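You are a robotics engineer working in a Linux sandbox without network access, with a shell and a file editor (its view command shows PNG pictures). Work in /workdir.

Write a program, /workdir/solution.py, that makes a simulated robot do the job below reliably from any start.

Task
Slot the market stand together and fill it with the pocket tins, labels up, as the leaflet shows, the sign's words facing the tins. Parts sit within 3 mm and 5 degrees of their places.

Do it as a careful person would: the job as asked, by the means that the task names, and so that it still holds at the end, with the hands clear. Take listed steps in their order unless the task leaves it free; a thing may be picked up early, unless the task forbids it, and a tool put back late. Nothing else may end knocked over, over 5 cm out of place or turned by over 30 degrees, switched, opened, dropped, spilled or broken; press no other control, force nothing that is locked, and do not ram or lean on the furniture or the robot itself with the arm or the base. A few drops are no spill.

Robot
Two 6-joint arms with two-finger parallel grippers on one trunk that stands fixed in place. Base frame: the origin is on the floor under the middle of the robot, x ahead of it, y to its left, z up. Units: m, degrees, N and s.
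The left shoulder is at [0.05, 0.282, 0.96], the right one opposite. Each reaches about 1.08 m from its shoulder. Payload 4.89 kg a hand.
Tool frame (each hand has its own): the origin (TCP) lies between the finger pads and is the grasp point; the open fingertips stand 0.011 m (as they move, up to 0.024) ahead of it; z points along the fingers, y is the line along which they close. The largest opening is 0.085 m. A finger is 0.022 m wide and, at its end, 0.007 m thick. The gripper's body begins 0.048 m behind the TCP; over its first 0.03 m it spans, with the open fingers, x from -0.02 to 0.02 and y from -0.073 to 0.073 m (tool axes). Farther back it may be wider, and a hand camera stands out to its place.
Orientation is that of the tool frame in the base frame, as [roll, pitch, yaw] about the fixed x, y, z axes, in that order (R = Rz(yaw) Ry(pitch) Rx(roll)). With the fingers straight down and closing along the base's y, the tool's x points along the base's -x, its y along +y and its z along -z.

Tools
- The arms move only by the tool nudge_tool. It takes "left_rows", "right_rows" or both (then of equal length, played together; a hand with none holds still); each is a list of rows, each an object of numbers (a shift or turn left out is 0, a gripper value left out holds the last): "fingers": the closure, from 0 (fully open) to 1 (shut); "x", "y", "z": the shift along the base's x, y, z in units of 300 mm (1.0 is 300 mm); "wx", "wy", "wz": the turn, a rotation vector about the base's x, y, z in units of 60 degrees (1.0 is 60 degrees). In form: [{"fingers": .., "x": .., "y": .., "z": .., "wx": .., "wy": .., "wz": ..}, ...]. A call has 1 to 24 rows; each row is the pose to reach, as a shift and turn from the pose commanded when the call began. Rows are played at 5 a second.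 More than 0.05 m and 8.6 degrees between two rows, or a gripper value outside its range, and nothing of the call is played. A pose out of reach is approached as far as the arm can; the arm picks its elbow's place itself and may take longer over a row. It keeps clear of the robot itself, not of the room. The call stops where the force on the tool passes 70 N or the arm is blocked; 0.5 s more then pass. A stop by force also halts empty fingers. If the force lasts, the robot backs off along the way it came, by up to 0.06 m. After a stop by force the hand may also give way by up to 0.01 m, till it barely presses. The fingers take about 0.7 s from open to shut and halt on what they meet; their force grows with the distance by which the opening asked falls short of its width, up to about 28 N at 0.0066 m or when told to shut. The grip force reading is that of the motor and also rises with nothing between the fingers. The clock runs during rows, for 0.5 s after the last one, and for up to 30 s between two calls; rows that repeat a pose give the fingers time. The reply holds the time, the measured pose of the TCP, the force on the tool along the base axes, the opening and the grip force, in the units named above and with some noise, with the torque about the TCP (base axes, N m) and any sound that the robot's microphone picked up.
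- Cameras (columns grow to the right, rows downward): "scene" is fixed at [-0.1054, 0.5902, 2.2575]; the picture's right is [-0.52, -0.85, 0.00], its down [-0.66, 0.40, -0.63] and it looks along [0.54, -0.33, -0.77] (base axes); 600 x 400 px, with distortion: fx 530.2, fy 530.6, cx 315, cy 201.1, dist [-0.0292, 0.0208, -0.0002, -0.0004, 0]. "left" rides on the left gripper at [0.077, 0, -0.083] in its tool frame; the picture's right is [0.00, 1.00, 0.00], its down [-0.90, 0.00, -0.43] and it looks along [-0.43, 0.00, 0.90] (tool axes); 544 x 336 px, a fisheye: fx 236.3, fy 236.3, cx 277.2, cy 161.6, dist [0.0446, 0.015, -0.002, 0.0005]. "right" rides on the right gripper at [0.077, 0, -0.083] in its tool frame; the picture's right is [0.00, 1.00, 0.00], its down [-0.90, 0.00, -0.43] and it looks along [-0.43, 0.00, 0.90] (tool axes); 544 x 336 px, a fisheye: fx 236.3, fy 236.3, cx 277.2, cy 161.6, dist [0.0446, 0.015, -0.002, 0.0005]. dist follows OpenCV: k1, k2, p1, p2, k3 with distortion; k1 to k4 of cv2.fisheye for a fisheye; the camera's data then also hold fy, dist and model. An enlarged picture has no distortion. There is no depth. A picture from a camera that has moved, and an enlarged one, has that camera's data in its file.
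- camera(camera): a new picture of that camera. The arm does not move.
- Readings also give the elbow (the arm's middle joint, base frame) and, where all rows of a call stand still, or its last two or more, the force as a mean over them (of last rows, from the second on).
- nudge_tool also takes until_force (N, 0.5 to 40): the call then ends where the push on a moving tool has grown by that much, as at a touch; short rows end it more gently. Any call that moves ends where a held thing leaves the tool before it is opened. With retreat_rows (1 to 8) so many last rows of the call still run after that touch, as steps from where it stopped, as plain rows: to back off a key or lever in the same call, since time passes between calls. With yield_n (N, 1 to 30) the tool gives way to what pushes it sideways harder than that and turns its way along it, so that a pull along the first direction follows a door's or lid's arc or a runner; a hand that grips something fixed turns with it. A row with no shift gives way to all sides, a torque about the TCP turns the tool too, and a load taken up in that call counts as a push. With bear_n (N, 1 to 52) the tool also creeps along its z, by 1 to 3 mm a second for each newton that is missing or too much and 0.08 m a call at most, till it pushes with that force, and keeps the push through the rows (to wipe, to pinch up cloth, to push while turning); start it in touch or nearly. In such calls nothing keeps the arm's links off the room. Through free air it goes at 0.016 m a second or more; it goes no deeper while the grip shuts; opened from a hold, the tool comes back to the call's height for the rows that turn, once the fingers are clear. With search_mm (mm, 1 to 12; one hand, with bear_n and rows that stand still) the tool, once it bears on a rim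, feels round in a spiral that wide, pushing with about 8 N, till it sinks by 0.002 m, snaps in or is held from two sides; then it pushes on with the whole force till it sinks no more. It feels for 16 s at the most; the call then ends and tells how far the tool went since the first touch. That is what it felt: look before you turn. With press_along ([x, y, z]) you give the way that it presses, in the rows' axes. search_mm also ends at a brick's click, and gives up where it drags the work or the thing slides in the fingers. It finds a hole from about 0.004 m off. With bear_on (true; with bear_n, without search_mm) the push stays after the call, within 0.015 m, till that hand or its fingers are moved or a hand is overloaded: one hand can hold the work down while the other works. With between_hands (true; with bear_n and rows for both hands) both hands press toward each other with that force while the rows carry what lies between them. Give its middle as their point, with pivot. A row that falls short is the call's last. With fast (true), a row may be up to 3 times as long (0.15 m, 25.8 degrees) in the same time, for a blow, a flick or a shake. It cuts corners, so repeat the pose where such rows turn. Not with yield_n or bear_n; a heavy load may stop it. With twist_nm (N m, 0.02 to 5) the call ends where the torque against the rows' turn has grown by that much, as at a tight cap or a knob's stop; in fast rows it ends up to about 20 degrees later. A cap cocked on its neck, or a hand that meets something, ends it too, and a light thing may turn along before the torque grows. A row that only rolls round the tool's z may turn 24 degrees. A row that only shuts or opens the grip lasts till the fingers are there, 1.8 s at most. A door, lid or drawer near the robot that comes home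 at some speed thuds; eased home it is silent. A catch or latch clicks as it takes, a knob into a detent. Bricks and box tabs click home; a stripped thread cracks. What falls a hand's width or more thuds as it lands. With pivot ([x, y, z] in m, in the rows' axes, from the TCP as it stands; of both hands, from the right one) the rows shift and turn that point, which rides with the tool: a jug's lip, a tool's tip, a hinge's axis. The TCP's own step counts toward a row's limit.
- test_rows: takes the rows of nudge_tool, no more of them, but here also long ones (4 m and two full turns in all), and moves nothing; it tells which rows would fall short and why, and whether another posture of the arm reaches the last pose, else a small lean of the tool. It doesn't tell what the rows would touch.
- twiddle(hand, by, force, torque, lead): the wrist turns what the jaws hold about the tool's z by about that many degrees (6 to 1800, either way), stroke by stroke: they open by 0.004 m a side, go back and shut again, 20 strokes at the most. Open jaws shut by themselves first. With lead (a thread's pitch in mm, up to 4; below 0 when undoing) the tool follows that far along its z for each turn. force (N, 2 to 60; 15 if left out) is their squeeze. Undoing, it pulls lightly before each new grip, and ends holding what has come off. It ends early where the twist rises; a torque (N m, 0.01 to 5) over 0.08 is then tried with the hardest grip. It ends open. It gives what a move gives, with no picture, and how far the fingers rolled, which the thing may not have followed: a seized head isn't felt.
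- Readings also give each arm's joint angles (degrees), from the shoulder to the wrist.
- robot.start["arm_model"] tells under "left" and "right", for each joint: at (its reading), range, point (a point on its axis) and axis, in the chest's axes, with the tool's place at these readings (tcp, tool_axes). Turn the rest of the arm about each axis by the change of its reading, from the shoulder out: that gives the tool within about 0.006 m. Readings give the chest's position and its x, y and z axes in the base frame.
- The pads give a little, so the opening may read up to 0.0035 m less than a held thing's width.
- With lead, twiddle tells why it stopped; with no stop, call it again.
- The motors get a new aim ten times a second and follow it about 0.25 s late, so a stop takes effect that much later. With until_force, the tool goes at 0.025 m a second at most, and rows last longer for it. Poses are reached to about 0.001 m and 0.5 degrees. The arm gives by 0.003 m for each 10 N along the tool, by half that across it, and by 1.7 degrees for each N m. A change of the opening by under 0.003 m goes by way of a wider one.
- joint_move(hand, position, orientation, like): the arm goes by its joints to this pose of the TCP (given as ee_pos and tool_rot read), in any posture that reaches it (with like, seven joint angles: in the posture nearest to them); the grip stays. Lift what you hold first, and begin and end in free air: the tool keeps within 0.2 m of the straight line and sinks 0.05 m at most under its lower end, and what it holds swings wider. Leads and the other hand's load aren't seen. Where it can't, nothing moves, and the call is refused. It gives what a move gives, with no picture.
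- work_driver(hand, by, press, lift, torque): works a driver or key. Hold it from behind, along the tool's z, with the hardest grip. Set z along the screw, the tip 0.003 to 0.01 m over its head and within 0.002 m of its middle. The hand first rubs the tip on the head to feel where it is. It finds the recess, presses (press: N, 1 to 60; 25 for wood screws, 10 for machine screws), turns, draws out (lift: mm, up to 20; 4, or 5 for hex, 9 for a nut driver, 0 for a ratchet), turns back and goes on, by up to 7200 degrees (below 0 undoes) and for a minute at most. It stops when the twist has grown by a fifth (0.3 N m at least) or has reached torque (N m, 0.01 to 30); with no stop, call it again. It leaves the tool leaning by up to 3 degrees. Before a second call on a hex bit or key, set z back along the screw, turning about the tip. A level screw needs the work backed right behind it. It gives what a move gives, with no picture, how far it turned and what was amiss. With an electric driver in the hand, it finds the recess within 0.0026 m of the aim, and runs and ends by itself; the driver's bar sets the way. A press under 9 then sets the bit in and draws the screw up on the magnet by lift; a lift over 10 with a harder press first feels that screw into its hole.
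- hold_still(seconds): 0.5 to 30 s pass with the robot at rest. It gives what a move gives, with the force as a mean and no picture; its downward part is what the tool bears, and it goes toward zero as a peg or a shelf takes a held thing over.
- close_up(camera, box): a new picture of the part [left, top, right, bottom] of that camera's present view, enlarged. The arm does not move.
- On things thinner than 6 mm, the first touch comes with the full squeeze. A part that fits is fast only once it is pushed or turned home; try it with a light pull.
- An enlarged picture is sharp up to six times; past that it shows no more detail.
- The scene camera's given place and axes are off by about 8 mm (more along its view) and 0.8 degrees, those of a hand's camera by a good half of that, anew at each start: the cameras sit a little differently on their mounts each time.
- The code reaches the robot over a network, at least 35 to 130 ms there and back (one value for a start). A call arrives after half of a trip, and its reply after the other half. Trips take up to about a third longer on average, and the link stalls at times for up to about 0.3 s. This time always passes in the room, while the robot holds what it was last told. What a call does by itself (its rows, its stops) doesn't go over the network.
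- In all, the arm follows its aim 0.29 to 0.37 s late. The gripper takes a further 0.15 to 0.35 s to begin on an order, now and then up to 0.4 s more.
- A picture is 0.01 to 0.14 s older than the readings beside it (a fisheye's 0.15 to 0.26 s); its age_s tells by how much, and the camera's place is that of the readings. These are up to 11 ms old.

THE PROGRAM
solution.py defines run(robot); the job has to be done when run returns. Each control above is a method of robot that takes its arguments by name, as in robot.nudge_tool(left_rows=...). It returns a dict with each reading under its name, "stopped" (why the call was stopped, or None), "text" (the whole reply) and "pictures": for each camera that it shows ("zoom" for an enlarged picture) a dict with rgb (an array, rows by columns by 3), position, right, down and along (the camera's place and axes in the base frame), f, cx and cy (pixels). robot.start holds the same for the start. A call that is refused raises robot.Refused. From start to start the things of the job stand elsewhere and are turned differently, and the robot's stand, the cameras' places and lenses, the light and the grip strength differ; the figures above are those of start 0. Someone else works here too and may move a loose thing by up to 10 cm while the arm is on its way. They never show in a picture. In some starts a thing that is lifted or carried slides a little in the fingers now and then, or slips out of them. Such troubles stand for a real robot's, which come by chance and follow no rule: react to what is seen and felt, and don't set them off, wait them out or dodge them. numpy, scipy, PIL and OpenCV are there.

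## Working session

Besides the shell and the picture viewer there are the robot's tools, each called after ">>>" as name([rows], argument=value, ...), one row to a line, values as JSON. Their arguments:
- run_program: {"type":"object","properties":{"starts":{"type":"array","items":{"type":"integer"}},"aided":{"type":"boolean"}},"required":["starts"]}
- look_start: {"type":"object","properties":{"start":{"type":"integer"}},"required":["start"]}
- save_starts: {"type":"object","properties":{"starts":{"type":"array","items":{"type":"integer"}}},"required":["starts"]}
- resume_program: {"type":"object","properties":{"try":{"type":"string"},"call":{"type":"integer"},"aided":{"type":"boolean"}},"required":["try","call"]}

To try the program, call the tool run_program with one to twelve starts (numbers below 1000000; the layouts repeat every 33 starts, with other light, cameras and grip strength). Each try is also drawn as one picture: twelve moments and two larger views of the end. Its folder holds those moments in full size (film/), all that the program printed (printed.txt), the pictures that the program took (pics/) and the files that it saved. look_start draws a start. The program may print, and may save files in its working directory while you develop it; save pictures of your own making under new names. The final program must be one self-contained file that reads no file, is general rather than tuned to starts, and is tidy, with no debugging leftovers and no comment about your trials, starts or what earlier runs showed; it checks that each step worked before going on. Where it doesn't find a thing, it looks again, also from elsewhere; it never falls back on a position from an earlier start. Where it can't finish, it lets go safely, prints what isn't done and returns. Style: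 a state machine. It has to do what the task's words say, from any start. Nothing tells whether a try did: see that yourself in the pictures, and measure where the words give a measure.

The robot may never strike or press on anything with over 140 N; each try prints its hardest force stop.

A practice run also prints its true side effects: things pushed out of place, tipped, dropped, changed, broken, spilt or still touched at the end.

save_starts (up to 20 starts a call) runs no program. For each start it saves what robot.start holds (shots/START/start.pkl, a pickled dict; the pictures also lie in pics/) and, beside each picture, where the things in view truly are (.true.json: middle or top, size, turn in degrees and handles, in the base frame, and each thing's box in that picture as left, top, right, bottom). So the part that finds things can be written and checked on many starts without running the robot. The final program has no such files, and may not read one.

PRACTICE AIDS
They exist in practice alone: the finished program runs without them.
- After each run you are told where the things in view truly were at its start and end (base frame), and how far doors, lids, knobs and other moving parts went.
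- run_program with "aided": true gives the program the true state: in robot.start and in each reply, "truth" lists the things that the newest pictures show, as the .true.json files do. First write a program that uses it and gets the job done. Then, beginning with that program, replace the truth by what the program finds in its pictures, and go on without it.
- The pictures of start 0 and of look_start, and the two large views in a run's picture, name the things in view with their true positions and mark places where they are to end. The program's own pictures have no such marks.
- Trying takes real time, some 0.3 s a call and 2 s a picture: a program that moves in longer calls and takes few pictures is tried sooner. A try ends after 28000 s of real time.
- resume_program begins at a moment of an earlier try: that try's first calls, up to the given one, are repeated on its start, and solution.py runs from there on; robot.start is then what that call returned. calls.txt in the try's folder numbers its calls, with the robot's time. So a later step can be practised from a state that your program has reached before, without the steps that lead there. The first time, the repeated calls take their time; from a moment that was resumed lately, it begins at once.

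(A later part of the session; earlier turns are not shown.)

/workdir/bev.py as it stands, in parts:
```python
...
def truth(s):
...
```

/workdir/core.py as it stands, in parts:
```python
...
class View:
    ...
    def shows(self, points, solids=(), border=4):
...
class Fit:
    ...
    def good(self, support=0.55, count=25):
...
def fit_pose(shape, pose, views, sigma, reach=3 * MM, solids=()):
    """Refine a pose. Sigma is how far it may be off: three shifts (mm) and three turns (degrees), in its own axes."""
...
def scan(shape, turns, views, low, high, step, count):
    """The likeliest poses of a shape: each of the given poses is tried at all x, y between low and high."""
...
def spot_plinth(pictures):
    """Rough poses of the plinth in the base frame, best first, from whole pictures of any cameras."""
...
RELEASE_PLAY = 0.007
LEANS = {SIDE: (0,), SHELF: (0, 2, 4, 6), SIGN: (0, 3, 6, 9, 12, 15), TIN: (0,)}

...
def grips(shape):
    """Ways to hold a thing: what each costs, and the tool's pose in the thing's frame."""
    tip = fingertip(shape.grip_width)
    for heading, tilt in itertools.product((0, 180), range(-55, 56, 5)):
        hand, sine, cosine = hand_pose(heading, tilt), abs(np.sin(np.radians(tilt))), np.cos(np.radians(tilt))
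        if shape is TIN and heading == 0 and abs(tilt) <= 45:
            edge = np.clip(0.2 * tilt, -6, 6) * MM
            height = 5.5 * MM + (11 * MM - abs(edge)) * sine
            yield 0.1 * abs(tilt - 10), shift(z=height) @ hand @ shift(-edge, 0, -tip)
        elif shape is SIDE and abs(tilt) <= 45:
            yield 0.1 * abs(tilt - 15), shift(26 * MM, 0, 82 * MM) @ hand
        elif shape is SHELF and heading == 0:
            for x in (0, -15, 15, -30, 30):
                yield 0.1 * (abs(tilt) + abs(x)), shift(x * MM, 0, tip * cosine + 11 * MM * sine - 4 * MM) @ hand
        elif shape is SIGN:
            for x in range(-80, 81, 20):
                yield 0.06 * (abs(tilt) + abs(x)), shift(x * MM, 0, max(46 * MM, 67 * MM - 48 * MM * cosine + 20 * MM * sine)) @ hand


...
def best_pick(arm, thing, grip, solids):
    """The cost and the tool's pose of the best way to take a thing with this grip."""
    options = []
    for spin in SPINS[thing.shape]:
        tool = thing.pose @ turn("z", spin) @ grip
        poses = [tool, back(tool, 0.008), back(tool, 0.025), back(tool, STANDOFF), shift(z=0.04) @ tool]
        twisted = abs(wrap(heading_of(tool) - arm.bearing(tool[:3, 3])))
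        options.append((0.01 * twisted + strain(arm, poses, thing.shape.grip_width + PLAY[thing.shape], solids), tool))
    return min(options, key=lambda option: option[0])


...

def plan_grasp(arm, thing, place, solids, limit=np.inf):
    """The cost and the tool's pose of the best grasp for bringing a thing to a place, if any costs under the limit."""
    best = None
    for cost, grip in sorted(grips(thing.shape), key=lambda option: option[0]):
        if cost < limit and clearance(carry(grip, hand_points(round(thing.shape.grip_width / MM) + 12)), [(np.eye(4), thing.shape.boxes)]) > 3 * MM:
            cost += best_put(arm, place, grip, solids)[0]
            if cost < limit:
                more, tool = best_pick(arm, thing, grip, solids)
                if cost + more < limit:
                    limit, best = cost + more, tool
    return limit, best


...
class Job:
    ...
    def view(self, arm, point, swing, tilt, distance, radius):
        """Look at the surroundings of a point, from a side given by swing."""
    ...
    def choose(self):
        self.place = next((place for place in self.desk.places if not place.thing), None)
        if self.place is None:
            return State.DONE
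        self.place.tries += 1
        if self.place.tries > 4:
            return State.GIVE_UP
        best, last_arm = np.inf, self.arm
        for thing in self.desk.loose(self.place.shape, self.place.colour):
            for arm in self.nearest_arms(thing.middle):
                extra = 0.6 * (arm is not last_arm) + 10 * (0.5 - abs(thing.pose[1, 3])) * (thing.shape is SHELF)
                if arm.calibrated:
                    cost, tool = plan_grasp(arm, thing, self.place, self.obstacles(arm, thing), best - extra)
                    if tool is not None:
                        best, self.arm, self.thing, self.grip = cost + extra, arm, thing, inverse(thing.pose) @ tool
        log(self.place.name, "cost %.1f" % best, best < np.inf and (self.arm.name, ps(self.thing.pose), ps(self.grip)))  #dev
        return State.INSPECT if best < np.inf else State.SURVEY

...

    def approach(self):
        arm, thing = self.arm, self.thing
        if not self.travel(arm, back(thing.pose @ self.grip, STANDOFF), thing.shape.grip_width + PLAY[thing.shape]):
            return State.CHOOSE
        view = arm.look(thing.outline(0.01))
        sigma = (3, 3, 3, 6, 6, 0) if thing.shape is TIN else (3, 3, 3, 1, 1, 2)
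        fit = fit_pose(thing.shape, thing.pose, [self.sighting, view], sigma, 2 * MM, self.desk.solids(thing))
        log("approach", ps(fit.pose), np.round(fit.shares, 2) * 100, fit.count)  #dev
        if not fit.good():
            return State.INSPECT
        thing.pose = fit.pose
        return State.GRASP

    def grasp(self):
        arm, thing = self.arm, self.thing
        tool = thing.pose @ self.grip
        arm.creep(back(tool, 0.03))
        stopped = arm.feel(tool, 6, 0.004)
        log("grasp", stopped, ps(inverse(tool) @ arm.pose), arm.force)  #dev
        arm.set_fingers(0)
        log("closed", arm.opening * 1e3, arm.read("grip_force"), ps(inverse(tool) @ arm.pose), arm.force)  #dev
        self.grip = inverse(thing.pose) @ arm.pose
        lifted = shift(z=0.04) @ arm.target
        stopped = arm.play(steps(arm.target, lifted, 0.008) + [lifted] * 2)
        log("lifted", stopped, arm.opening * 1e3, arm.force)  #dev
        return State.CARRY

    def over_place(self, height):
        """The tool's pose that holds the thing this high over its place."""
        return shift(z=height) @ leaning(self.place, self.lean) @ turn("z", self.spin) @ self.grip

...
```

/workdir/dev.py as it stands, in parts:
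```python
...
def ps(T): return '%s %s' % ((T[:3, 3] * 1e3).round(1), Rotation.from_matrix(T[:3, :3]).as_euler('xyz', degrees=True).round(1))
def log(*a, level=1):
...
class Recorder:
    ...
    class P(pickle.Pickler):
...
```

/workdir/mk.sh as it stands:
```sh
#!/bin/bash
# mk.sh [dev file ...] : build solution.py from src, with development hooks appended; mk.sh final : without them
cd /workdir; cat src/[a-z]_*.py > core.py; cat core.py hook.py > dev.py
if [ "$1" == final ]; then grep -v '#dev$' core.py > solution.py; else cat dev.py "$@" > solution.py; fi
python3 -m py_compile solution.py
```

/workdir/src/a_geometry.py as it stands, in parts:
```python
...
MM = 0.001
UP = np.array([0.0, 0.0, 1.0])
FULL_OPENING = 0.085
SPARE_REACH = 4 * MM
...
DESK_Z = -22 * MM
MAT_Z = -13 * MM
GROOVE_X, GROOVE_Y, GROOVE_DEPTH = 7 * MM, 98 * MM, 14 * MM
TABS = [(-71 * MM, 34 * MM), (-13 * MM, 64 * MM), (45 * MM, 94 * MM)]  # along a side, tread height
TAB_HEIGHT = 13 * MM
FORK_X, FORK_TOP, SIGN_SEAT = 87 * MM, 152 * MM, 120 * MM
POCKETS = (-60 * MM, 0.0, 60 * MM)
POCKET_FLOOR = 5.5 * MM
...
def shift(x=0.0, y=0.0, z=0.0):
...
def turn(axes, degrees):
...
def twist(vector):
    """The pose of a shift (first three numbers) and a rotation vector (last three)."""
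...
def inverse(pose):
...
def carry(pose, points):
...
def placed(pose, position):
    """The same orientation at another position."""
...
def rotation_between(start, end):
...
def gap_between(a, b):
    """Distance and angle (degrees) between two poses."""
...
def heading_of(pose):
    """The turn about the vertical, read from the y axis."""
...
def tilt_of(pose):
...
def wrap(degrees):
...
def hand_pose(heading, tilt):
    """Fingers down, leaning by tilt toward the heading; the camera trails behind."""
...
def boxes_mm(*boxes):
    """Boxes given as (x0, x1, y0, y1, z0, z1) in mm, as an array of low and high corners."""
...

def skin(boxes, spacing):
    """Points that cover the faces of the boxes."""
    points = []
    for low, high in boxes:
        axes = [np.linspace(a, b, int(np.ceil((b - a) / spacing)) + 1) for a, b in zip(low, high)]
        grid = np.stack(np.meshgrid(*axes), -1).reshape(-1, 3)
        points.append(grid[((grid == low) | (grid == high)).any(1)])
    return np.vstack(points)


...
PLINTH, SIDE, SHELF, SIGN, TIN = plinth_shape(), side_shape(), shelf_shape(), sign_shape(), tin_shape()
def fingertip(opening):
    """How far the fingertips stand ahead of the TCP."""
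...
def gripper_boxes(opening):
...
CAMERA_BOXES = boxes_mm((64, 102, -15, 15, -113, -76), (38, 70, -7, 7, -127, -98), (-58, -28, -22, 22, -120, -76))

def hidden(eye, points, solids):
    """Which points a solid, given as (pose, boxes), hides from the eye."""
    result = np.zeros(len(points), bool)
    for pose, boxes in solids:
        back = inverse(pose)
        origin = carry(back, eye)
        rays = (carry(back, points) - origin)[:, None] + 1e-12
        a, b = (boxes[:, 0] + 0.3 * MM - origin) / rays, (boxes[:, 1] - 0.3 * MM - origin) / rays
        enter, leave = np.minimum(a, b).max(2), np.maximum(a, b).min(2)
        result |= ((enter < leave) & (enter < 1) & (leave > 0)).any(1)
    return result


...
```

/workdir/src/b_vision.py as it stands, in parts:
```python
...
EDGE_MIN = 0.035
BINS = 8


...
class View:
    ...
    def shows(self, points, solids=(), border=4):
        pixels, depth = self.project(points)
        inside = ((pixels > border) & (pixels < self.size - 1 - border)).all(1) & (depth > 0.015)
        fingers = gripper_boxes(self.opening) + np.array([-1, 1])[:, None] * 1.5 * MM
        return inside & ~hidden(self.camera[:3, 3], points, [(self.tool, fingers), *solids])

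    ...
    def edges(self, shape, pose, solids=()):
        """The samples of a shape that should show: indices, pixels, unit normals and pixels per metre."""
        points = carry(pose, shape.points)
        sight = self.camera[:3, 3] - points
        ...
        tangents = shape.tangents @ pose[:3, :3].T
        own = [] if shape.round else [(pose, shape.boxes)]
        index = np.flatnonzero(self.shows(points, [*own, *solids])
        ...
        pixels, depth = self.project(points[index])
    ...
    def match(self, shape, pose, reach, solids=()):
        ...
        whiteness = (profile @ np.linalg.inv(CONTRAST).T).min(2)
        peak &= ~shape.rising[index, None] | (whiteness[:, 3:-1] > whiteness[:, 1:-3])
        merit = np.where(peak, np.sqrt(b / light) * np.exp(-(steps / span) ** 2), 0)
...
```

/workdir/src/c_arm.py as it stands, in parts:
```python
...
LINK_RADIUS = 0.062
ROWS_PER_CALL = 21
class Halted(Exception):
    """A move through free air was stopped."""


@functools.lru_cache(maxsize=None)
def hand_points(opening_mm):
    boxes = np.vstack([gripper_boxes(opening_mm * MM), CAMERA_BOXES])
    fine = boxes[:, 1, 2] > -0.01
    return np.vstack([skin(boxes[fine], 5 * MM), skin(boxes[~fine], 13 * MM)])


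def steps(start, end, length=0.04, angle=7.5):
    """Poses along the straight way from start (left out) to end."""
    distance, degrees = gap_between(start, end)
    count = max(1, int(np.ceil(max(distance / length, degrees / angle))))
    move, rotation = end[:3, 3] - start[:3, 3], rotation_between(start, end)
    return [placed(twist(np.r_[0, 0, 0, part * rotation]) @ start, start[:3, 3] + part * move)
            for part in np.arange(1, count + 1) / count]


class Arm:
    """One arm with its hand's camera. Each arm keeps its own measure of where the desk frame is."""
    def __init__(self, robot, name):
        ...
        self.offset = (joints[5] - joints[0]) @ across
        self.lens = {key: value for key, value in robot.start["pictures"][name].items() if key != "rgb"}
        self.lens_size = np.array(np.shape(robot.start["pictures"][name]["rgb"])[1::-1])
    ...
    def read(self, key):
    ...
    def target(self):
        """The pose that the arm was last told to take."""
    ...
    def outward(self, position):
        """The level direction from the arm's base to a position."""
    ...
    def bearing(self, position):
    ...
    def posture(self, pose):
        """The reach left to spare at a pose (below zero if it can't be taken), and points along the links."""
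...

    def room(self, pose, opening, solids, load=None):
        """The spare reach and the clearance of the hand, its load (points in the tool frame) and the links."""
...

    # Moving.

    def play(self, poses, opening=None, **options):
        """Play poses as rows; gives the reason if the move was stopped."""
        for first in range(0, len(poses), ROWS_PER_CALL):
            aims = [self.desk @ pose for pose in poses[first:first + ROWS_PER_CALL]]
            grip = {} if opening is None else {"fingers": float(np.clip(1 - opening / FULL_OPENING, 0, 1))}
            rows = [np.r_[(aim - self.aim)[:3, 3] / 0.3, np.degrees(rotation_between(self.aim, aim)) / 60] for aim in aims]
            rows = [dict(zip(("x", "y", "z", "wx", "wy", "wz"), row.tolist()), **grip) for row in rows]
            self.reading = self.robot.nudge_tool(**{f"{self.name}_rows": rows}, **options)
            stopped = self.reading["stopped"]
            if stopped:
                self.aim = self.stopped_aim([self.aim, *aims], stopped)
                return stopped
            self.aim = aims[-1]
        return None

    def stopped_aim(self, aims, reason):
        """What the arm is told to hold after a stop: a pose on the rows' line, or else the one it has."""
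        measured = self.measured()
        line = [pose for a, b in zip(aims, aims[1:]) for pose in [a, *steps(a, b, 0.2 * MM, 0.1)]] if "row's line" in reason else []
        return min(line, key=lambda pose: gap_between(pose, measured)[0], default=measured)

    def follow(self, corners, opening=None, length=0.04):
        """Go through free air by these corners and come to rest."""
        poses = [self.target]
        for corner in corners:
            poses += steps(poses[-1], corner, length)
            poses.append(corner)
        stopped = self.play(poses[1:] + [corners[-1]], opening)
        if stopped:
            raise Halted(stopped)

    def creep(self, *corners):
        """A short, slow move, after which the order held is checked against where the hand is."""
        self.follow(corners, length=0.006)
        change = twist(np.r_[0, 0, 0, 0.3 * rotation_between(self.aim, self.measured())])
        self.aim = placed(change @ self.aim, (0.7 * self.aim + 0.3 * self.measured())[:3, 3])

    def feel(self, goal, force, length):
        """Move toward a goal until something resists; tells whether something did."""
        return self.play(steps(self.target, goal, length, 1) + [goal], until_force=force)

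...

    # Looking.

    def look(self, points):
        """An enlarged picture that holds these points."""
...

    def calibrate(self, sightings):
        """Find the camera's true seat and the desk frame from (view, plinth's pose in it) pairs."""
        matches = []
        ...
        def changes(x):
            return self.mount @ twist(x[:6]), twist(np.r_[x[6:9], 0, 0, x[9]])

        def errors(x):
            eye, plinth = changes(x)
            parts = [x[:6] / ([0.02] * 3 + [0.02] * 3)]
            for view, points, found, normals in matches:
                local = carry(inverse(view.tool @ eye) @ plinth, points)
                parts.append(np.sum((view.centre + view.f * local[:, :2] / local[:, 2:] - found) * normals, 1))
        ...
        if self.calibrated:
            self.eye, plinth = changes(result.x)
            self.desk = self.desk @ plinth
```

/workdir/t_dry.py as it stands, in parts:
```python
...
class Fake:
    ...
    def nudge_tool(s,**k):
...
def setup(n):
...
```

```bash
cd /workdir && python3 - <<'E'
import re
def sub(path, old, new, count=1):
    s=open(path).read(); assert old in s, (path, old[:60]); open(path,'w').write(s.replace(old,new,count))
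g='src/a_geometry.py'
s=open(g).read()
i=s.index('def hidden(')
s=s[:i]+'''class Solid:
    """Boxes at a pose."""

    def __init__(self, boxes, pose=np.eye(4)):
        self.boxes, self.back = boxes, inverse(pose)
        corners = carry(pose, corners_of(boxes))
        self.low, self.high = corners.min(0), corners.max(0)


def hidden(eye, points, solids):
    """Which points the solids hide from the eye."""
    result = np.zeros(len(points), bool)
    for solid in solids:
        origin = carry(solid.back, eye)
        rays = (carry(solid.back, points) - origin)[:, None] + 1e-12
        a, b = (solid.boxes[:, 0] + 0.3 * MM - origin) / rays, (solid.boxes[:, 1] - 0.3 * MM - origin) / rays
        enter, leave = np.minimum(a, b).max(2), np.maximum(a, b).min(2)
        result |= ((enter < leave) & (enter < 1) & (leave > 0)).any(1)
    return result


def clearance(points, solids, enough=0.03):
    """The least distance from the points to the solids; negative inside them."""
    x, y, z = np.ascontiguousarray(points.T)
    least, low, high = enough, np.array([x.min(), y.min(), z.min()]), np.array([x.max(), y.max(), z.max()])
    for solid in solids:
        (x0, y0, z0), (x1, y1, z1) = solid.low - max(least, 0), solid.high + max(least, 0)
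        if low[2] < z1 and low[1] < y1 and high[1] > y0 and low[0] < x1 and high[0] > x0:
            near = points[(z < z1) & (z > z0) & (y < y1) & (y > y0) & (x < x1) & (x > x0)]
            if len(near):
                near = carry(solid.back, near)[:, None]
                beyond = np.maximum(solid.boxes[:, 0] - near, near - solid.boxes[:, 1])
                distance = np.linalg.norm(np.maximum(beyond, 0), axis=2) + np.minimum(beyond.max(2), 0)
                least = min(least, distance.min())
    return least


'''
open(g,'w').write(s)
sub(g,'''def skin(boxes, spacing):''','''def corners_of(boxes, margin=0.0):
    """The corners of one box round them all."""
    return np.array(list(itertools.product(*zip(boxes[:, 0].min(0) - margin, boxes[:, 1].max(0) + margin))))


def skin(boxes, spacing):''')
v='src/b_vision.py'
sub(v,'[(self.tool, fingers), *solids]','[Solid(fingers, self.tool), *solids]')
sub(v,'[(pose, shape.boxes)]','[Solid(shape.boxes, pose)]',2)
sub(v,'''        peak &= ~shape.rising[index, None] | (whiteness[:, 3:-1] > whiteness[:, 1:-3])''',
'''        rising = shape.rising[index] & (scale > RIM_SCALE)
        peak &= ~rising[:, None] | (whiteness[:, 3:-1] > whiteness[:, 1:-3])''')
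sub(v,'BINS = 8\n','RIM_SCALE = 2000  # pixels per metre from which the bare rim round a label shows\nBINS = 8\n')

c='src/c_arm.py'
s=open(c).read()
s=s.replace('''@functools.lru_cache(maxsize=None)
def hand_points(opening_mm):
    boxes = np.vstack([gripper_boxes(opening_mm * MM), CAMERA_BOXES])
    fine = boxes[:, 1, 2] > -0.01
    return np.vstack([skin(boxes[fine], 5 * MM), skin(boxes[~fine], 13 * MM)])
''','''@functools.lru_cache(maxsize=None)
def hand_skin(opening_mm):
    boxes = np.vstack([gripper_boxes(opening_mm * MM), CAMERA_BOXES])
    fine = boxes[:, 1, 2] > -0.01
    return np.vstack([skin(boxes[fine], 5 * MM), skin(boxes[~fine], 13 * MM)])


def bare_hand(opening):
    """Points on the hand, in the tool frame."""
    return hand_skin(round(opening / MM))


def loaded_hand(shape, grip):
    """Points on the hand and on the thing that it holds, in the tool frame."""
    return np.vstack([bare_hand(shape.grip_width), carry(inverse(grip), shape.skin)])
''')
i,j=s.index('    def room('),s.index('    # Moving.')
s=s[:i]+'''    def room(self, pose, bulk, solids):
        """The spare reach, and the clearance of the links and of the hand's bulk (points in the tool frame)."""
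        spare, links = self.posture(pose)
        if spare < SPARE_REACH:
            return spare, -1.0
        return spare, min(clearance(carry(pose, bulk), solids), clearance(links, solids, 0.1) - LINK_RADIUS)

    def route(self, start, goal, bulk, solids, margin=0.018):
        """Corners of a clear way to the goal, the lowest that is found; None if there is none."""
        ends = [(end[:3, 3], self.room(end, bulk, solids)) for end in (start, goal)]

        def clear(a, b):
            for pose in steps(a, b, 0.015, 5)[::-1]:
                needed = min(margin, *(room[1] - 1.5 * MM + 0.2 * np.linalg.norm(pose[:3, 3] - at) for at, room in ends))
                spare, free = self.room(pose, bulk, solids)
                if spare < SPARE_REACH or free < max(needed, min(ends[0][1][1] - 1.5 * MM, 0), -0.02):
                    return False
            return True

        def raised(pose, height, pull):
            return shift(*(max(height - pose[2, 3], 0) * UP - pull * self.outward(pose[:3, 3]))) @ pose

        if ends[1][1][1] < 0:
            return None
        if clear(start, goal):
            return [goal]
        lowest = min(start[2, 3], goal[2, 3])
        for height in lowest + np.array([0.03, 0.06, 0.09, 0.12, 0.16, 0.2, 0.25, 0.3]):
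            pulls = (0, 0.03, 0.07, 0.14)
            firsts = [p for p in (raised(start, height, pull) for pull in pulls) if clear(start, p)]
            lasts = [p for p in (raised(goal, height, pull) for pull in pulls) if firsts and clear(goal, p)]
            for first, last in itertools.product(firsts, lasts):
                if clear(first, last):
                    return [first, last, goal]
            for first, last in itertools.product(firsts[-1:], lasts[-1:]):
                middle = (first[:3, 3] + last[:3, 3]) / 2
                neutral = placed(hand_pose(self.bearing(middle), 20), middle)
                if clear(first, neutral) and clear(neutral, last):
                    return [first, neutral, last, goal]
        return None

    def vantages(self, point, heading, tilt, distance, bulk, solids):
        """Free poses from which the camera looks at a point, beginning with the nearest to the one asked for."""
        aside = np.cross(self.outward(point), UP)
        changes = itertools.product((0, 0.04, 0.08, 0.13), (0, -20, 20, -40, 40), range(0, 50, 7))
        for farther, swing, lean in sorted(changes, key=lambda change: np.abs(change) @ (250, 0.6, 1)):
            pose = twist(np.r_[0, 0, 0, np.radians(lean) * aside]) @ hand_pose(heading + swing, tilt)
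            pose = placed(pose, point - carry(pose @ self.eye, (0, 0, distance + farther)))
            spare, free = self.room(pose, bulk, solids)
            if spare > 0.015 and free > 0.02 and (pose @ self.eye)[2, 2] < -0.4:
                yield pose

'''+s[j:]
i,j=s.index('    def play('),s.index('    # Looking.')
s=s[:i]+'''    def play(self, poses, opening=None, **options):
        """Play poses as rows; gives the reason if the move was stopped. The fingers narrow first, or widen last."""
        grips = [{}] * len(poses)
        if opening is not None:
            first = len(poses) - 3 if opening > self.opening else 0
            grips[first:] = [{"fingers": float(np.clip(1 - opening / FULL_OPENING, 0, 1))}] * len(poses[first:])
        for first in range(0, len(poses), ROWS_PER_CALL):
            aims = [self.desk @ pose for pose in poses[first:first + ROWS_PER_CALL]]
            moves = [np.r_[(aim - self.aim)[:3, 3] / 0.3, np.degrees(rotation_between(self.aim, aim)) / 60] for aim in aims]
            rows = [dict(zip(("x", "y", "z", "wx", "wy", "wz"), move.tolist()), **grip)
                    for move, grip in zip(moves, grips[first:])]
            self.reading = self.robot.nudge_tool(**{f"{self.name}_rows": rows}, **options)
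            stopped = self.reading["stopped"]
            if stopped:
                self.aim = self.stopped_aim([self.aim, *aims], stopped)
                return stopped
            self.aim = aims[-1]
        return None

    def stopped_aim(self, aims, reason):
        """What the arm is told to hold after a stop: a pose on the rows' line, or else the one it has."""
        measured = self.measured()
        if "row's line" not in reason:
            return measured
        line = [pose for a, b in zip(aims, aims[1:]) for pose in [a, *steps(a, b, 0.2 * MM, 0.1)]]
        return min(line, key=lambda pose: gap_between(pose, measured)[0])

    def follow(self, corners, opening=None, length=0.04):
        """Go through free air by these corners and come to rest."""
        poses = [self.target]
        for corner in corners:
            poses += steps(poses[-1], corner, length)
            poses.append(corner)
        stopped = self.play(poses[1:] + [corners[-1]], opening)
        if stopped:
            raise Halted(stopped)

    def creep(self, *corners):
        """A short, slow move, after which the order held is checked against where the hand is."""
        self.follow(corners, length=0.006)
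        change = twist(np.r_[0, 0, 0, 0.3 * rotation_between(self.aim, self.measured())])
        self.aim = placed(change @ self.aim, (0.7 * self.aim + 0.3 * self.measured())[:3, 3])

    def feel(self, goal, force, length):
        """Move toward a goal until something resists; tells whether something did."""
        return self.play(steps(self.target, goal, length, 1) + [goal], until_force=force)

    def set_fingers(self, opening):
        self.play([self.target] * 3, opening)

'''+s[j:]
s=s.replace('''    def calibrate(self, sightings):
        """Find the camera's true seat and the desk frame from (view, plinth's pose in it) pairs."""''','''    def calibrate(self, sightings, plinth):
        """Find the camera's true seat and the desk frame from views of the plinth, each with its pose as fitted."""''')
s=s.replace('''            return self.mount @ twist(x[:6]), twist(np.r_[x[6:9], 0, 0, x[9]])''','''            return self.mount @ twist(x[:6]), twist(np.r_[x[6:9], 0, 0, x[9]])''')
s=s.replace('''            eye, plinth = changes(x)
            parts = [x[:6] / ([0.02] * 3 + [0.02] * 3)]''','''            eye, desk = changes(x)
            parts = [x[:6] / 0.02]''')
s=s.replace('carry(inverse(view.tool @ eye) @ plinth, points)','carry(inverse(view.tool @ eye) @ desk @ plinth, points)')
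s=s.replace('''            self.eye, plinth = changes(result.x)
            self.desk = self.desk @ plinth''','''            self.eye, desk = changes(result.x)
            self.desk = self.desk @ desk''')
open(c,'w').write(s)
E
python3 - <<'E'
import sys; sys.path.insert(0,'/workdir')
import os; os.chdir('/workdir')
from bev import truth
for n in range(0,33):
    T=truth(n); P=[t for t in T if t['name']=='stand plinth'][0]
    w=lambda a:(a+180)%360-180
    print(n,[round(w(t['yaw']-P['yaw']-90)) for t in T if 'sign' in t['name'] or 'side' in t['name']],end='; ')
E
```

```text
0 [-90, -90, -2]; 1 [-90, -90, 5]; 2 [-90, -90, 0]; 3 [-90, -90, 8]; 4 [-90, -90, -3]; 5 [-90, -90, -1]; 6 [-92, -92, -2]; 7 [-90, -90, 0]; 8 [-90, -90, -4]; 9 [-90, -90, 8]; 10 [-90, -90, 4]; 11 [-90, -90, 1]; 12 [-93, -93, -2]; 13 [-90, -90, 6]; 14 [-90, -90, 1]; 15 [-90, -90, 8]; 16 [-90, -90, 4]; 17 [-90, -90, 3]; 18 [-90, -90, -7]; 19 [-90, -90, 4]; 20 [-90, -90, 3]; 21 [-90, -90, -4]; 22 [-90, -90, 4]; 23 [-90, -90, -5]; 24 [-90, -90, 7]; 25 [-90, -90, -4]; 26 [-90, -90, -2]; 27 [-90, -90, 4]; 28 [-97, -97, -3]; 29 [-90, -90, 8]; 30 [-90, -90, -1]; 31 [-90, -90, 7]; 32 [-88, -88, 0]; 
```

```bash
cd /workdir && cat > src/d_world.py <<'E'
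# ---------------------------------------------------------------- what stands on the desk

ROOM = [Solid(boxes_mm(box)) for box in (
    (-240, 560, -610, 620, -60, -22),  # the desk
    (-700, 560, -700, -625, -60, 900),  # the wall beside it
    (-700, 560, 620, 900, -60, 150),  # the counter on its other side
    (195, 560, -300, 250, -22, 40), (210, 560, -300, 250, -22, 270))]  # the leaflet
UNSEEN = Solid(boxes_mm((-240, 200, -610, 620, -22, 140)))
LOW_THINGS = Solid(boxes_mm((-240, 200, -610, 620, -22, 8)))
OTHER_HAND = boxes_mm((-60, 100, -80, 80, -320, 20), (-80, 170, -80, 80, -320, -170))
RACK = boxes_mm((-78, -52, -14, 14, 0, 13), (52, 78, -14, 14, 0, 13))
FIXTURES = {  # what a part comes on, in the part's frame
    SIDE: (RACK, boxes_mm((-140, 132, -71, 211, -9, 0))),
    SIGN: (RACK, boxes_mm((-136, 136, -19, 263, -9, 0))),
    SHELF: (boxes_mm((-64, -51, -45, 45, -8, 0), (51, 64, -45, 45, -8, 0)),)}
SPOTS = [(-0.03, -0.40), (-0.03, -0.20), (-0.10, 0.03), (0.0, 0.28)]
MORE_SPOTS = [(-0.14, -0.48), (0.08, -0.48), (0.08, -0.25), (-0.14, -0.25), (-0.14, 0.0), (0.05, 0.0),
              (-0.12, 0.22), (0.08, 0.22), (0.0, 0.42)]
SPINS = {SIDE: (0,), SHELF: (0, 180), SIGN: (0,), TIN: range(0, 360, 15)}  # turns that leave a thing the same
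REST_Z = {SIDE: MAT_Z, SHELF: MAT_Z + 8 * MM, SIGN: MAT_Z}


class Thing:
    def __init__(self, shape, pose, colour=None):
        self.shape, self.pose, self.colour = shape, pose, colour
        self.place = None

    @property
    def solid(self):
        return Solid(self.shape.boxes, self.pose)

    @property
    def middle(self):
        return carry(self.pose, self.shape.middle)

    def outline(self, margin=0.0):
        return carry(self.pose, corners_of(self.shape.boxes, margin))


class Place:
    """Where a thing belongs: on the plinth, or on what fills the places below it."""

    def __init__(self, name, shape, spot, depth, below=(), colour=None):
        self.name, self.shape, self.spot, self.depth = name, shape, spot, depth
        self.below, self.colour, self.thing, self.tries = below, colour, None, 0

    def home(self):
        points = [carry(place.thing.pose, self.spot) for place in self.below]
        if self.shape is SIDE:
            return self.below[0].thing.pose @ shift(*self.spot)
        if self.shape is TIN:
            return shift(*points[0])
        x, y, _ = points[1] - points[0]
        return shift(*np.mean(points, axis=0)) @ turn("z", np.degrees(np.arctan2(y, x)))

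    def holds(self, pose):
        """Whether a thing at this pose sits here."""
        home = self.home()
        distance = np.linalg.norm(carry(pose, self.shape.middle) - carry(home, self.shape.middle))
        angle = min(gap_between(pose, home @ turn("z", spin))[1] for spin in SPINS[self.shape])
        return distance < 3 * MM and (tilt_of(pose) < 4.5 if self.shape.round else angle < 2.5)

    def fill(self, thing):
        thing.pose = placed(thing.pose, [*thing.pose[:2, 3], self.home()[2, 3]])
        thing.place, self.thing = self, thing

    def empty(self):
        self.thing.place, self.thing = None, None


class Rest(Place):
    """A spot at which a thing is set down for the time being."""

    def __init__(self, shape, pose):
        super().__init__("rest", shape, pose, 13 * MM if shape in (SIDE, SIGN) else 2 * MM)

    def home(self):
        return self.spot


def places_on(plinth):
    """The places in the leaflet's order."""
    ground = Place("plinth", PLINTH, None, 0)
    ground.thing = plinth
    sides = [Place(f"{name} side", SIDE, (GROOVE_X, y, -GROOVE_DEPTH), GROOVE_DEPTH, [ground])
             for name, y in (("left", GROOVE_Y), ("right", -GROOVE_Y))]
    shelves = [Place(f"{name} shelf", SHELF, (x, 0, z), TAB_HEIGHT, sides)
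               for name, (x, z) in zip(("lowest", "middle", "top"), TABS)]
    tins = [Place(f"{colour} tin {number}", TIN, (x, 0, POCKET_FLOOR), 11 * MM - POCKET_FLOOR, [shelf], colour)
            for colour, shelf in zip(ROW_COLOURS, shelves) for number, x in enumerate(POCKETS, 1)]
    return sides + shelves + tins + [Place("sign", SIGN, (FORK_X, 0, SIGN_SEAT), FORK_TOP - SIGN_SEAT, sides)]


def label_of(pose, view, solids=()):
    """Which salve the label at this pose stands for; None if no printed label is seen there."""
    x, y = np.mgrid[-16:17:1.0, -16:17:1.0].reshape(2, -1)
    points = carry(pose, np.c_[x, y, np.full_like(x, 19)][np.hypot(x, y) < 16.5] * MM)
    points = points[view.shows(points, solids)]
    if len(points) < 300:
        return None
    colours = view.colours(points)
    r, g, b = np.median(colours, axis=0)
    darkest = colours[:, np.argmin((r, g, b))]
    printed = (np.percentile(darkest, 96) - np.median(darkest)) / max(r, g, b)
    log("label", pose[:3, 3] * 1e3, (r, g, b), "printed %.2f" % printed, level=2)  #dev
    if printed < 0.1:
        return None
    return "lavender" if b > g else "comfrey" if g > r else "calendula"


def faced(pose, view):
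    """The sign's pose, turned round if need be so that its lettered green face is where the view shows it."""
    x, z = np.mgrid[-78:79:4.0, 21:54:4.0].reshape(2, -1)
    side = np.sign(carry(inverse(pose), view.camera[:3, 3])[1])
    points = carry(pose, np.c_[x, np.full_like(x, 3 * side), z] * MM)
    points = points[view.shows(points)]
    if len(points) < 60:
        return pose
    r, g, _ = np.percentile(view.colours(points), 30, axis=0)
    log("sign face", side, r, g)  #dev
    return pose if (g > r) == (side < 0) else pose @ turn("z", 180)


class Desk:
    """The things that have been seen, and the fixtures that hold them."""

    def __init__(self):
        self.plinth = Thing(PLINTH, np.eye(4))
        self.things, self.fixtures = [], []
        self.places, self.surveyed = places_on(self.plinth), False

    def solids(self, *without):
        return [thing.solid for thing in [self.plinth, *self.things] if thing not in without]

    def loose(self, shape, colour=None):
        return [t for t in self.things if t.shape is shape and not t.place and colour in (None, t.colour)]

    def count(self, shape, colour=None):
        return sum(t.shape is shape and colour in (None, t.colour) for t in self.things)

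    def missing(self):
        wanted = [(SIDE, None, 2), (SHELF, None, 3), (SIGN, None, 1)] + [(TIN, c, 3) for c in ROW_COLOURS]
        return {shape for shape, colour, number in wanted if self.count(shape, colour) < number}

    def move_stand(self, pose):
        """The plinth is at this pose, and what is on it has gone along."""
        change = pose @ inverse(self.plinth.pose)
        for thing in [self.plinth] + [thing for thing in self.things if thing.place]:
            thing.pose = change @ thing.pose

    def is_free(self, shape, pose):
        """Whether a thing could be at this pose without being inside a known one."""
        core = shape.middle + 0.8 * (shape.skin - shape.middle)
        return clearance(carry(pose, core), self.solids()) > 0

    def add(self, thing):
        if not self.surveyed:
            self.fixtures += [Solid(boxes, thing.pose) for boxes in FIXTURES.get(thing.shape, ())]
        self.things.append(thing)

    def refind(self, thing, view):
        """The best fit of a thing near where it was last seen."""
        guesses, sigma = [thing.pose], (5, 5, 3, 1, 1, 3)
        if thing.shape is TIN:
            sigma, at = (5, 5, 8, 15, 15, 0), thing.pose[:2, 3]
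            guesses += [guess for z in thing.pose[2, 3] + np.array([-0.006, 0.006])
                        for guess in scan(TIN, [shift(z=z)], [view], at - 0.014, at + 0.014, 2 * MM, 1)]
        fits = [fit_pose(thing.shape, guess, [view], sigma, 4 * MM, self.solids(thing)) for guess in guesses]
        return max(fits, key=lambda fit: fit.count)

    def notice(self, shape, view, spot, radius):
        """Add the things of this shape that a view shows near a spot."""
        low, high = np.maximum(spot[:2] - radius, (-0.24, -0.6)), np.minimum(spot[:2] + radius, (0.2, 0.6))
        if shape is TIN:
            turns, sigma = [shift(z=z) for z in (DESK_Z, MAT_Z)], (5, 5, 4, 8, 8, 0)
            guesses = scan(shape, turns, [view], low, high, 2.5 * MM, 24)
        else:
            headings = range(-180, 180, 3) if self.surveyed else range(-12, 13, 3)
            turns, sigma = [shift(z=REST_Z[shape]) @ turn("z", a) for a in headings], (5, 5, 3, 0.5, 0.3, 3)
            guesses = scan(shape, turns, [view], low, high, 4 * MM, 8)
        for _ in range(2):
            fits = [fit_pose(shape, guess, [view], sigma, 4 * MM, self.solids()) for guess in guesses
                    if self.is_free(shape, guess)]
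            known = len(self.things)
            for fit in sorted(fits, key=lambda fit: -fit.count):
                log("candidate", shape.name, ps(fit.pose), "%.2f" % fit.support, fit.count, level=2)  #dev
                if not fit.good(0.62, 30 if shape is TIN else 100) or not self.is_free(shape, fit.pose):
                    continue
                colour = label_of(fit.pose, view, self.solids()) if shape is TIN else None
                if colour or shape is not TIN:
                    self.add(Thing(shape, fit.pose, colour))
                    log("found", shape.name, colour or "", ps(fit.pose), "%.2f" % fit.support, fit.count)  #dev
            if len(self.things) == known or shape is TIN:
                break


E
cat > src/e_plan.py <<'E'
# ---------------------------------------------------------------- choosing a grasp

STANDOFF = 0.05  # how far back along the fingers the hand waits before it goes in
LIFT = 0.04
HOVER = 0.022  # how high over its place's mouth a thing is brought
PLAY = {SIDE: 0.018, SHELF: 0.012, SIGN: 0.02, TIN: 0.016}  # how much wider than the thing the hand opens
RELEASE_PLAY = 0.007
LEANS = {SIDE: (0,), SHELF: (0, 2, 4, 6), SIGN: (0, 2, 4, 6, 7, 8, 9, 10, 12), TIN: (0,)}


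def back(tool, distance):
    return tool @ shift(z=-distance)


def grip_options(shape):
    """Ways to hold a thing: what each costs, and the tool's pose in the thing's frame."""
    tip = fingertip(shape.grip_width)
    for heading, tilt in itertools.product((0, 180), range(-65, 66, 5)):
        hand, sine, cosine = hand_pose(heading, tilt), abs(np.sin(np.radians(tilt))), np.cos(np.radians(tilt))
        if shape is TIN and heading == 0 and abs(tilt) <= 45:
            edge = np.clip(0.2 * tilt, -6, 6) * MM
            for cost, height in ((0, 7 * MM), (3, 11 * MM)):
                height += (11 * MM - abs(edge)) * sine
                yield cost + 0.1 * abs(tilt - 10), shift(z=height) @ hand @ shift(-edge, 0, -tip)
        elif shape is SIDE and abs(tilt) <= 45:
            yield 0.1 * abs(tilt - 15), shift(26 * MM, 0, 82 * MM) @ hand
        elif shape is SHELF and heading == 0 and abs(tilt) <= 55:
            for x in (0, -15, 15, -30, 30):
                yield 0.1 * (abs(tilt) + abs(x)), shift(x * MM, 0, tip * cosine + 11 * MM * sine - 4 * MM) @ hand
        elif shape is SIGN:
            for x, z in itertools.product(range(-100, 101, 20), (46, 52, 58)):
                yield 0.06 * (abs(tilt) + abs(x)) + 0.2 * (z - 46), shift(x * MM, 0, z * MM) @ hand


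@functools.lru_cache(maxsize=None)
def grips(shape):
    """The grips in which only the pads touch the thing, cheapest first."""
    hand, own = bare_hand(shape.grip_width + 0.012), [Solid(shape.boxes)]
    options = [(cost, grip) for cost, grip in grip_options(shape) if clearance(carry(grip, hand), own) > 3 * MM]
    return sorted(options, key=lambda option: option[0])


def leaning(place, lean):
    """A place's pose, tipped toward the robot about the line at which the thing enters."""
    home = place.home()
    pivot = home[:3, 3] + (FORK_TOP - SIGN_SEAT - 9 * MM if place.shape is SIGN else 5 * MM) * UP
    return shift(*pivot) @ turn("y", -lean) @ shift(*-pivot) @ home


def strain(arm, poses, opening, solids):
    """What it costs the arm to pass these poses, the first being the one at work; infinite if it can't."""
    if any(arm.posture(pose)[0] < SPARE_REACH + 2 * MM for pose in poses):
        return np.inf
    rooms = []
    for pose in poses:
        rooms.append(arm.room(pose, bare_hand(opening), solids))
        if rooms[-1][1] < 0.8 * MM:
            return np.inf
    spares, frees = np.array(rooms).T
    twisted = abs(wrap(heading_of(poses[0]) - arm.bearing(poses[0][:3, 3])))
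    return (120 * max(0, 0.04 - spares.min()) + 1500 * max(0, 0.006 - frees[1:].min()) + 30 * (0.03 - frees[-1])
            + 0.01 * twisted)


def best_pick(arm, thing, grip, solids):
    """The cost and the tool's pose of the best way to take a thing with this grip."""
    options = []
    for spin in SPINS[thing.shape]:
        tool = thing.pose @ turn("z", spin) @ grip
        poses = [tool, back(tool, 0.008), back(tool, 0.025), back(tool, STANDOFF), shift(z=LIFT) @ tool]
        options.append((strain(arm, poses, thing.shape.grip_width + PLAY[thing.shape], solids), tool))
    return min(options, key=lambda option: option[0])


def best_put(arm, place, grip, solids):
    """The cost and the thing's pose of the best way to fill a place with this grip."""
    options = []
    for lean, spin in itertools.product(LEANS[place.shape], SPINS[place.shape]):
        seat = leaning(place, lean) @ turn("z", spin)
        tool = seat @ grip
        if all(cost > 2 * lean for cost, _ in options):
            poses = [tool, back(tool, 0.008), shift(z=place.depth + HOVER) @ tool, back(tool, STANDOFF)]
            options.append((2 * lean + strain(arm, poses, place.shape.grip_width + RELEASE_PLAY, solids), seat))
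        elif not lean:
            poses = [tool, back(tool, 0.008), shift(z=place.depth + HOVER) @ tool, back(tool, STANDOFF)]
            options.append((strain(arm, poses, place.shape.grip_width + RELEASE_PLAY, solids), seat))
    return min(options, key=lambda option: option[0])


def plan_grasp(arm, thing, place, solids, limit=np.inf):
    """The cost and the tool's pose of the best grasp for bringing a thing to a place, if any costs under the limit."""
    best = None
    for cost, grip in grips(thing.shape):
        if cost < limit:
            more, tool = best_pick(arm, thing, grip, solids)
            cost += more
        if cost < limit:
            cost += best_put(arm, place, grip, solids)[0]
        if cost < limit:
            limit, best = cost, tool
    return limit, best


def next_aim(misses, slack):
    """The sideways offset at which a thing most likely goes in, given those at which it did not."""
    cell = 0.2 * MM
    grid = np.stack(np.meshgrid(*[np.arange(-15, 16) * cell] * 2, indexing="ij"), -1)
    belief = (1 + np.sum((grid / (0.7 * MM + 0.6 * np.array(slack))) ** 2, 2)) ** -3.0
    for miss in misses:
        belief *= 1 - 0.8 * np.exp(-np.sum(((grid - miss) / slack) ** 4, 2))
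    spread = np.hypot(0.6 * np.array(slack), 0.3 * MM) / cell
    chance = cv2.GaussianBlur(belief, (0, 0), spread[1], sigmaY=spread[0], borderType=cv2.BORDER_CONSTANT)
    return grid[np.unravel_index(chance.argmax(), chance.shape)]


E
python3 - <<'E'
p='/workdir/src/e_plan.py'; s=open(p).read()
i,j=s.index('    options = []\n    for lean, spin in'),s.index('def plan_grasp')
s=s[:i]+'''    best = np.inf, place.home()
    for lean, spin in itertools.product(LEANS[place.shape], SPINS[place.shape]):
        if LEAN_COST * lean < best[0]:
            seat = leaning(place, lean) @ turn("z", spin)
            tool = seat @ grip
            poses = [tool, back(tool, 0.008), shift(z=place.depth + HOVER) @ tool, back(tool, STANDOFF)]
            cost = LEAN_COST * lean + strain(arm, poses, place.shape.grip_width + RELEASE_PLAY, solids)
            best = min(best, (cost, seat), key=lambda option: option[0])
    return best


'''+s[j:]
s=s.replace('LEANS = {','LEAN_COST = 2.0\nLEANS = {')
open(p,'w').write(s)
E
cat > src/f_job.py <<'E'
# ---------------------------------------------------------------- the job

SLACK = {SIDE: (0.7 * MM, 0.45 * MM), SHELF: (2 * MM, 0.65 * MM), TIN: (1.5 * MM, 1.5 * MM), SIGN: (1.5 * MM, 0.8 * MM)}
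PECKS = 7  # tries to get a thing in between two looks at it
MOST_TRIES = 8


class State(enum.Enum):
    FIND_PLINTH = enum.auto()
    CALIBRATE = enum.auto()
    SURVEY = enum.auto()
    CHOOSE = enum.auto()
    SEARCH = enum.auto()
    INSPECT = enum.auto()
    APPROACH = enum.auto()
    GRASP = enum.auto()
    CARRY = enum.auto()
    ALIGN = enum.auto()
    SEAT = enum.auto()
    RELEASE = enum.auto()
    VERIFY = enum.auto()
    RECOVER = enum.auto()
    REVIEW = enum.auto()
    FINISH = enum.auto()
    DONE = enum.auto()


class Job:
    def __init__(self, robot):
        self.robot = robot
        self.arms = [Arm(robot, name) for name in ("left", "right")]
        self.desk = Desk()
        self.state = State.FIND_PLINTH
        self.arm = self.place = self.thing = None  # who takes what where
        self.grip = None  # the tool's pose in the thing's frame
        self.origin = self.seat_pose = None  # the thing's pose where it was taken, and relative to its place's home
        self.sighting = self.last_seen = None
        self.holding, self.misses, self.looks, self.halts = False, [], 0, 0

    def step(self):
        try:
            self.state = getattr(self, self.state.name.lower())()
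        except Halted as halt:
            log("HALTED", halt)  #dev
            self.arm, self.state = halt.arm, State.RECOVER

    # Getting about.

    def other(self, arm):
        return self.arms[1 - self.arms.index(arm)]

    def nearest_arms(self, point):
        return sorted(self.arms, key=lambda arm: np.linalg.norm(carry(arm.desk, point) - arm.base))

    def carries(self, arm):
        return self.holding and arm is self.arm

    def bulk(self, arm, opening=FULL_OPENING):
        return loaded_hand(self.thing.shape, self.grip) if self.carries(arm) else bare_hand(opening)

    def obstacles(self, arm, *without):
        without += (self.thing,) if self.holding else ()
        solids = [*ROOM, Solid(OTHER_HAND, self.other(arm).pose), *self.desk.fixtures, *self.desk.solids(*without)]
        return solids if self.desk.surveyed else solids + [UNSEEN]

    def travel(self, arm, goal, opening=FULL_OPENING):
        bulk = self.bulk(arm, min(opening, arm.opening))
        corners = arm.route(arm.target, goal, bulk, self.obstacles(arm) + [LOW_THINGS])
        if corners and self.carries(arm):
            arm.follow(corners, length=0.03)
        elif corners:
            arm.follow(corners, opening)
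        return bool(corners)

    def park(self, arm):
        position = arm.base + (0.38, 0.6 * arm.offset, 0.14)
        goal = inverse(arm.desk) @ placed(hand_pose(0, 0), position)
        return gap_between(arm.pose, goal)[0] < 0.01 or self.travel(arm, goal)

    def view(self, arm, point, swing, tilt, distance, radius):
        """Look at the surroundings of a point, from a side given by swing; None if the arm can't get there."""
        self.park(self.other(arm))
        poses = arm.vantages(point, arm.bearing(point) + swing, tilt, distance, self.bulk(arm), self.obstacles(arm))
        if not any(self.travel(arm, pose) for pose in itertools.islice(poses, 3)):
            return None
        axes = (arm.pose @ arm.eye)[:3, :2].T
        return arm.look(point + radius * np.vstack([axes, -axes]))

    # Finding the way round the desk.

    def sight_plinth(self, arm, swing, tilt, distance, slack, depths=(0,)):
        """A view of the plinth and its pose there, if it is within slack of where it is thought to be."""
        pose = self.desk.plinth.pose
        view = self.view(arm, pose[:3, 3], swing, tilt, distance, 0.165 + slack / 2)
        if view is None:
            return None
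        headings, at = np.arange(-5, 5.1, 2.5) if slack < 0.1 else np.arange(-45, 46, 3), pose[:2, 3]
        guesses = [guess for z in depths for guess in
                   scan(PLINTH, [shift(z=z) @ turn("z", heading_of(pose) + a) for a in headings], [view],
                        at - slack - 0.01, at + slack + 0.01, 4 * MM, 1)]
        solids = self.desk.solids(self.desk.plinth)
        fits = [fit_pose(PLINTH, guess, [view], (10, 10, 20, 1, 1, 3), 5 * MM, solids) for guess in guesses]
        fit = max(fits, key=lambda fit: fit.count, default=None)
        log(arm.name, "plinth", fit and (ps(fit.pose), round(fit.support, 2), fit.count))  #dev
        return (view, fit.pose) if fit and fit.good(0.6, 100) else None

    def follow_stand(self, arm):
        """Look for the plinth anew, in case it was moved; tells whether it was found."""
        for swing in (0, -40, 40):
            sighting = self.sight_plinth(arm, swing, 0, 0.42, 0.12)
            if sighting:
                self.desk.move_stand(shift(*sighting[1][:2, 3]) @ turn("z", heading_of(sighting[1])))
                return True
        return False

    def find_plinth(self):
        pictures = list(self.robot.start["pictures"].values())
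        for _ in range(3):
            for rough in spot_plinth(pictures):
                for arm in self.arms:
                    arm.desk = rough
                arm = self.nearest_arms(np.zeros(3))[0]
                sighting = self.sight_plinth(arm, 0, 0, 0.44, 0.072, np.arange(-0.072, 0.073, 0.012))
                if sighting:
                    for arm in self.arms:
                        arm.desk = rough @ placed(turn("z", heading_of(sighting[1])), sighting[1][:3, 3])
                    return State.CALIBRATE
            for arm in self.arms:
                self.park(arm)
            pictures = [self.robot.camera(camera=name)["pictures"][name] for name in ("scene", "left", "right")]
        return State.FINISH

    def calibrate(self):
        for arm in self.nearest_arms(np.zeros(3)):
            if arm.calibrated or np.linalg.norm(arm.desk[:2, 3] - arm.base[:2]) > 1.03:
                continue
            sightings = []
            for swing, tilt, distance in 2 * [(-55, 0, 0.32), (0, -18, 0.3), (55, 0, 0.32), (0, 22, 0.34),
                                              (-30, 15, 0.36), (30, 15, 0.36)]:
                sighting = self.sight_plinth(arm, swing, tilt, distance, 0.024, np.arange(-0.024, 0.025, 0.012))
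                if sighting and gap_between(sighting[1], self.desk.plinth.pose)[0] < 0.02:
                    sightings.append(sighting)
                elif self.follow_stand(arm):
                    sightings = []
                if len(sightings) >= 4:
                    arm.calibrate(sightings[-4:], self.desk.plinth.pose)
                if arm.calibrated:
                    break
            log(arm.name, "desk", ps(arm.desk))  #dev
        return State.SURVEY if any(arm.calibrated for arm in self.arms) else State.FINISH

    def scout(self, spot, swing, distance=0.37):
        """Look down on a spot of the desk for the things that are missing."""
        point = np.array([*spot, MAT_Z])
        views = (self.view(arm, point, swing, -5, distance, 0.62 * distance)
                 for arm in self.nearest_arms(point) if arm.calibrated)
        view = next(filter(None, views), None)
        for shape in (SIDE, SIGN, SHELF, TIN):
            if view and shape in self.desk.missing():
                self.desk.notice(shape, view, point, 0.26 if shape is TIN else 0.16)

    def survey(self):
        for spot in SPOTS[::-1] if self.arms[0].pose[0, 3] > self.arms[1].pose[0, 3] else SPOTS:
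            self.scout(spot, 0)
        self.desk.surveyed = True
        return State.CHOOSE

    def search(self):
        """Look for what is missing: first where it was last seen, then all over the desk."""
        wanted, known = (self.place.shape, self.place.colour), len(self.desk.loose(self.place.shape, self.place.colour))
        near = [] if self.last_seen is None else [(self.last_seen[:2], swing) for swing in (0, -50, 50)]
        swing = (0, -45, 45)[self.place.tries % 3]
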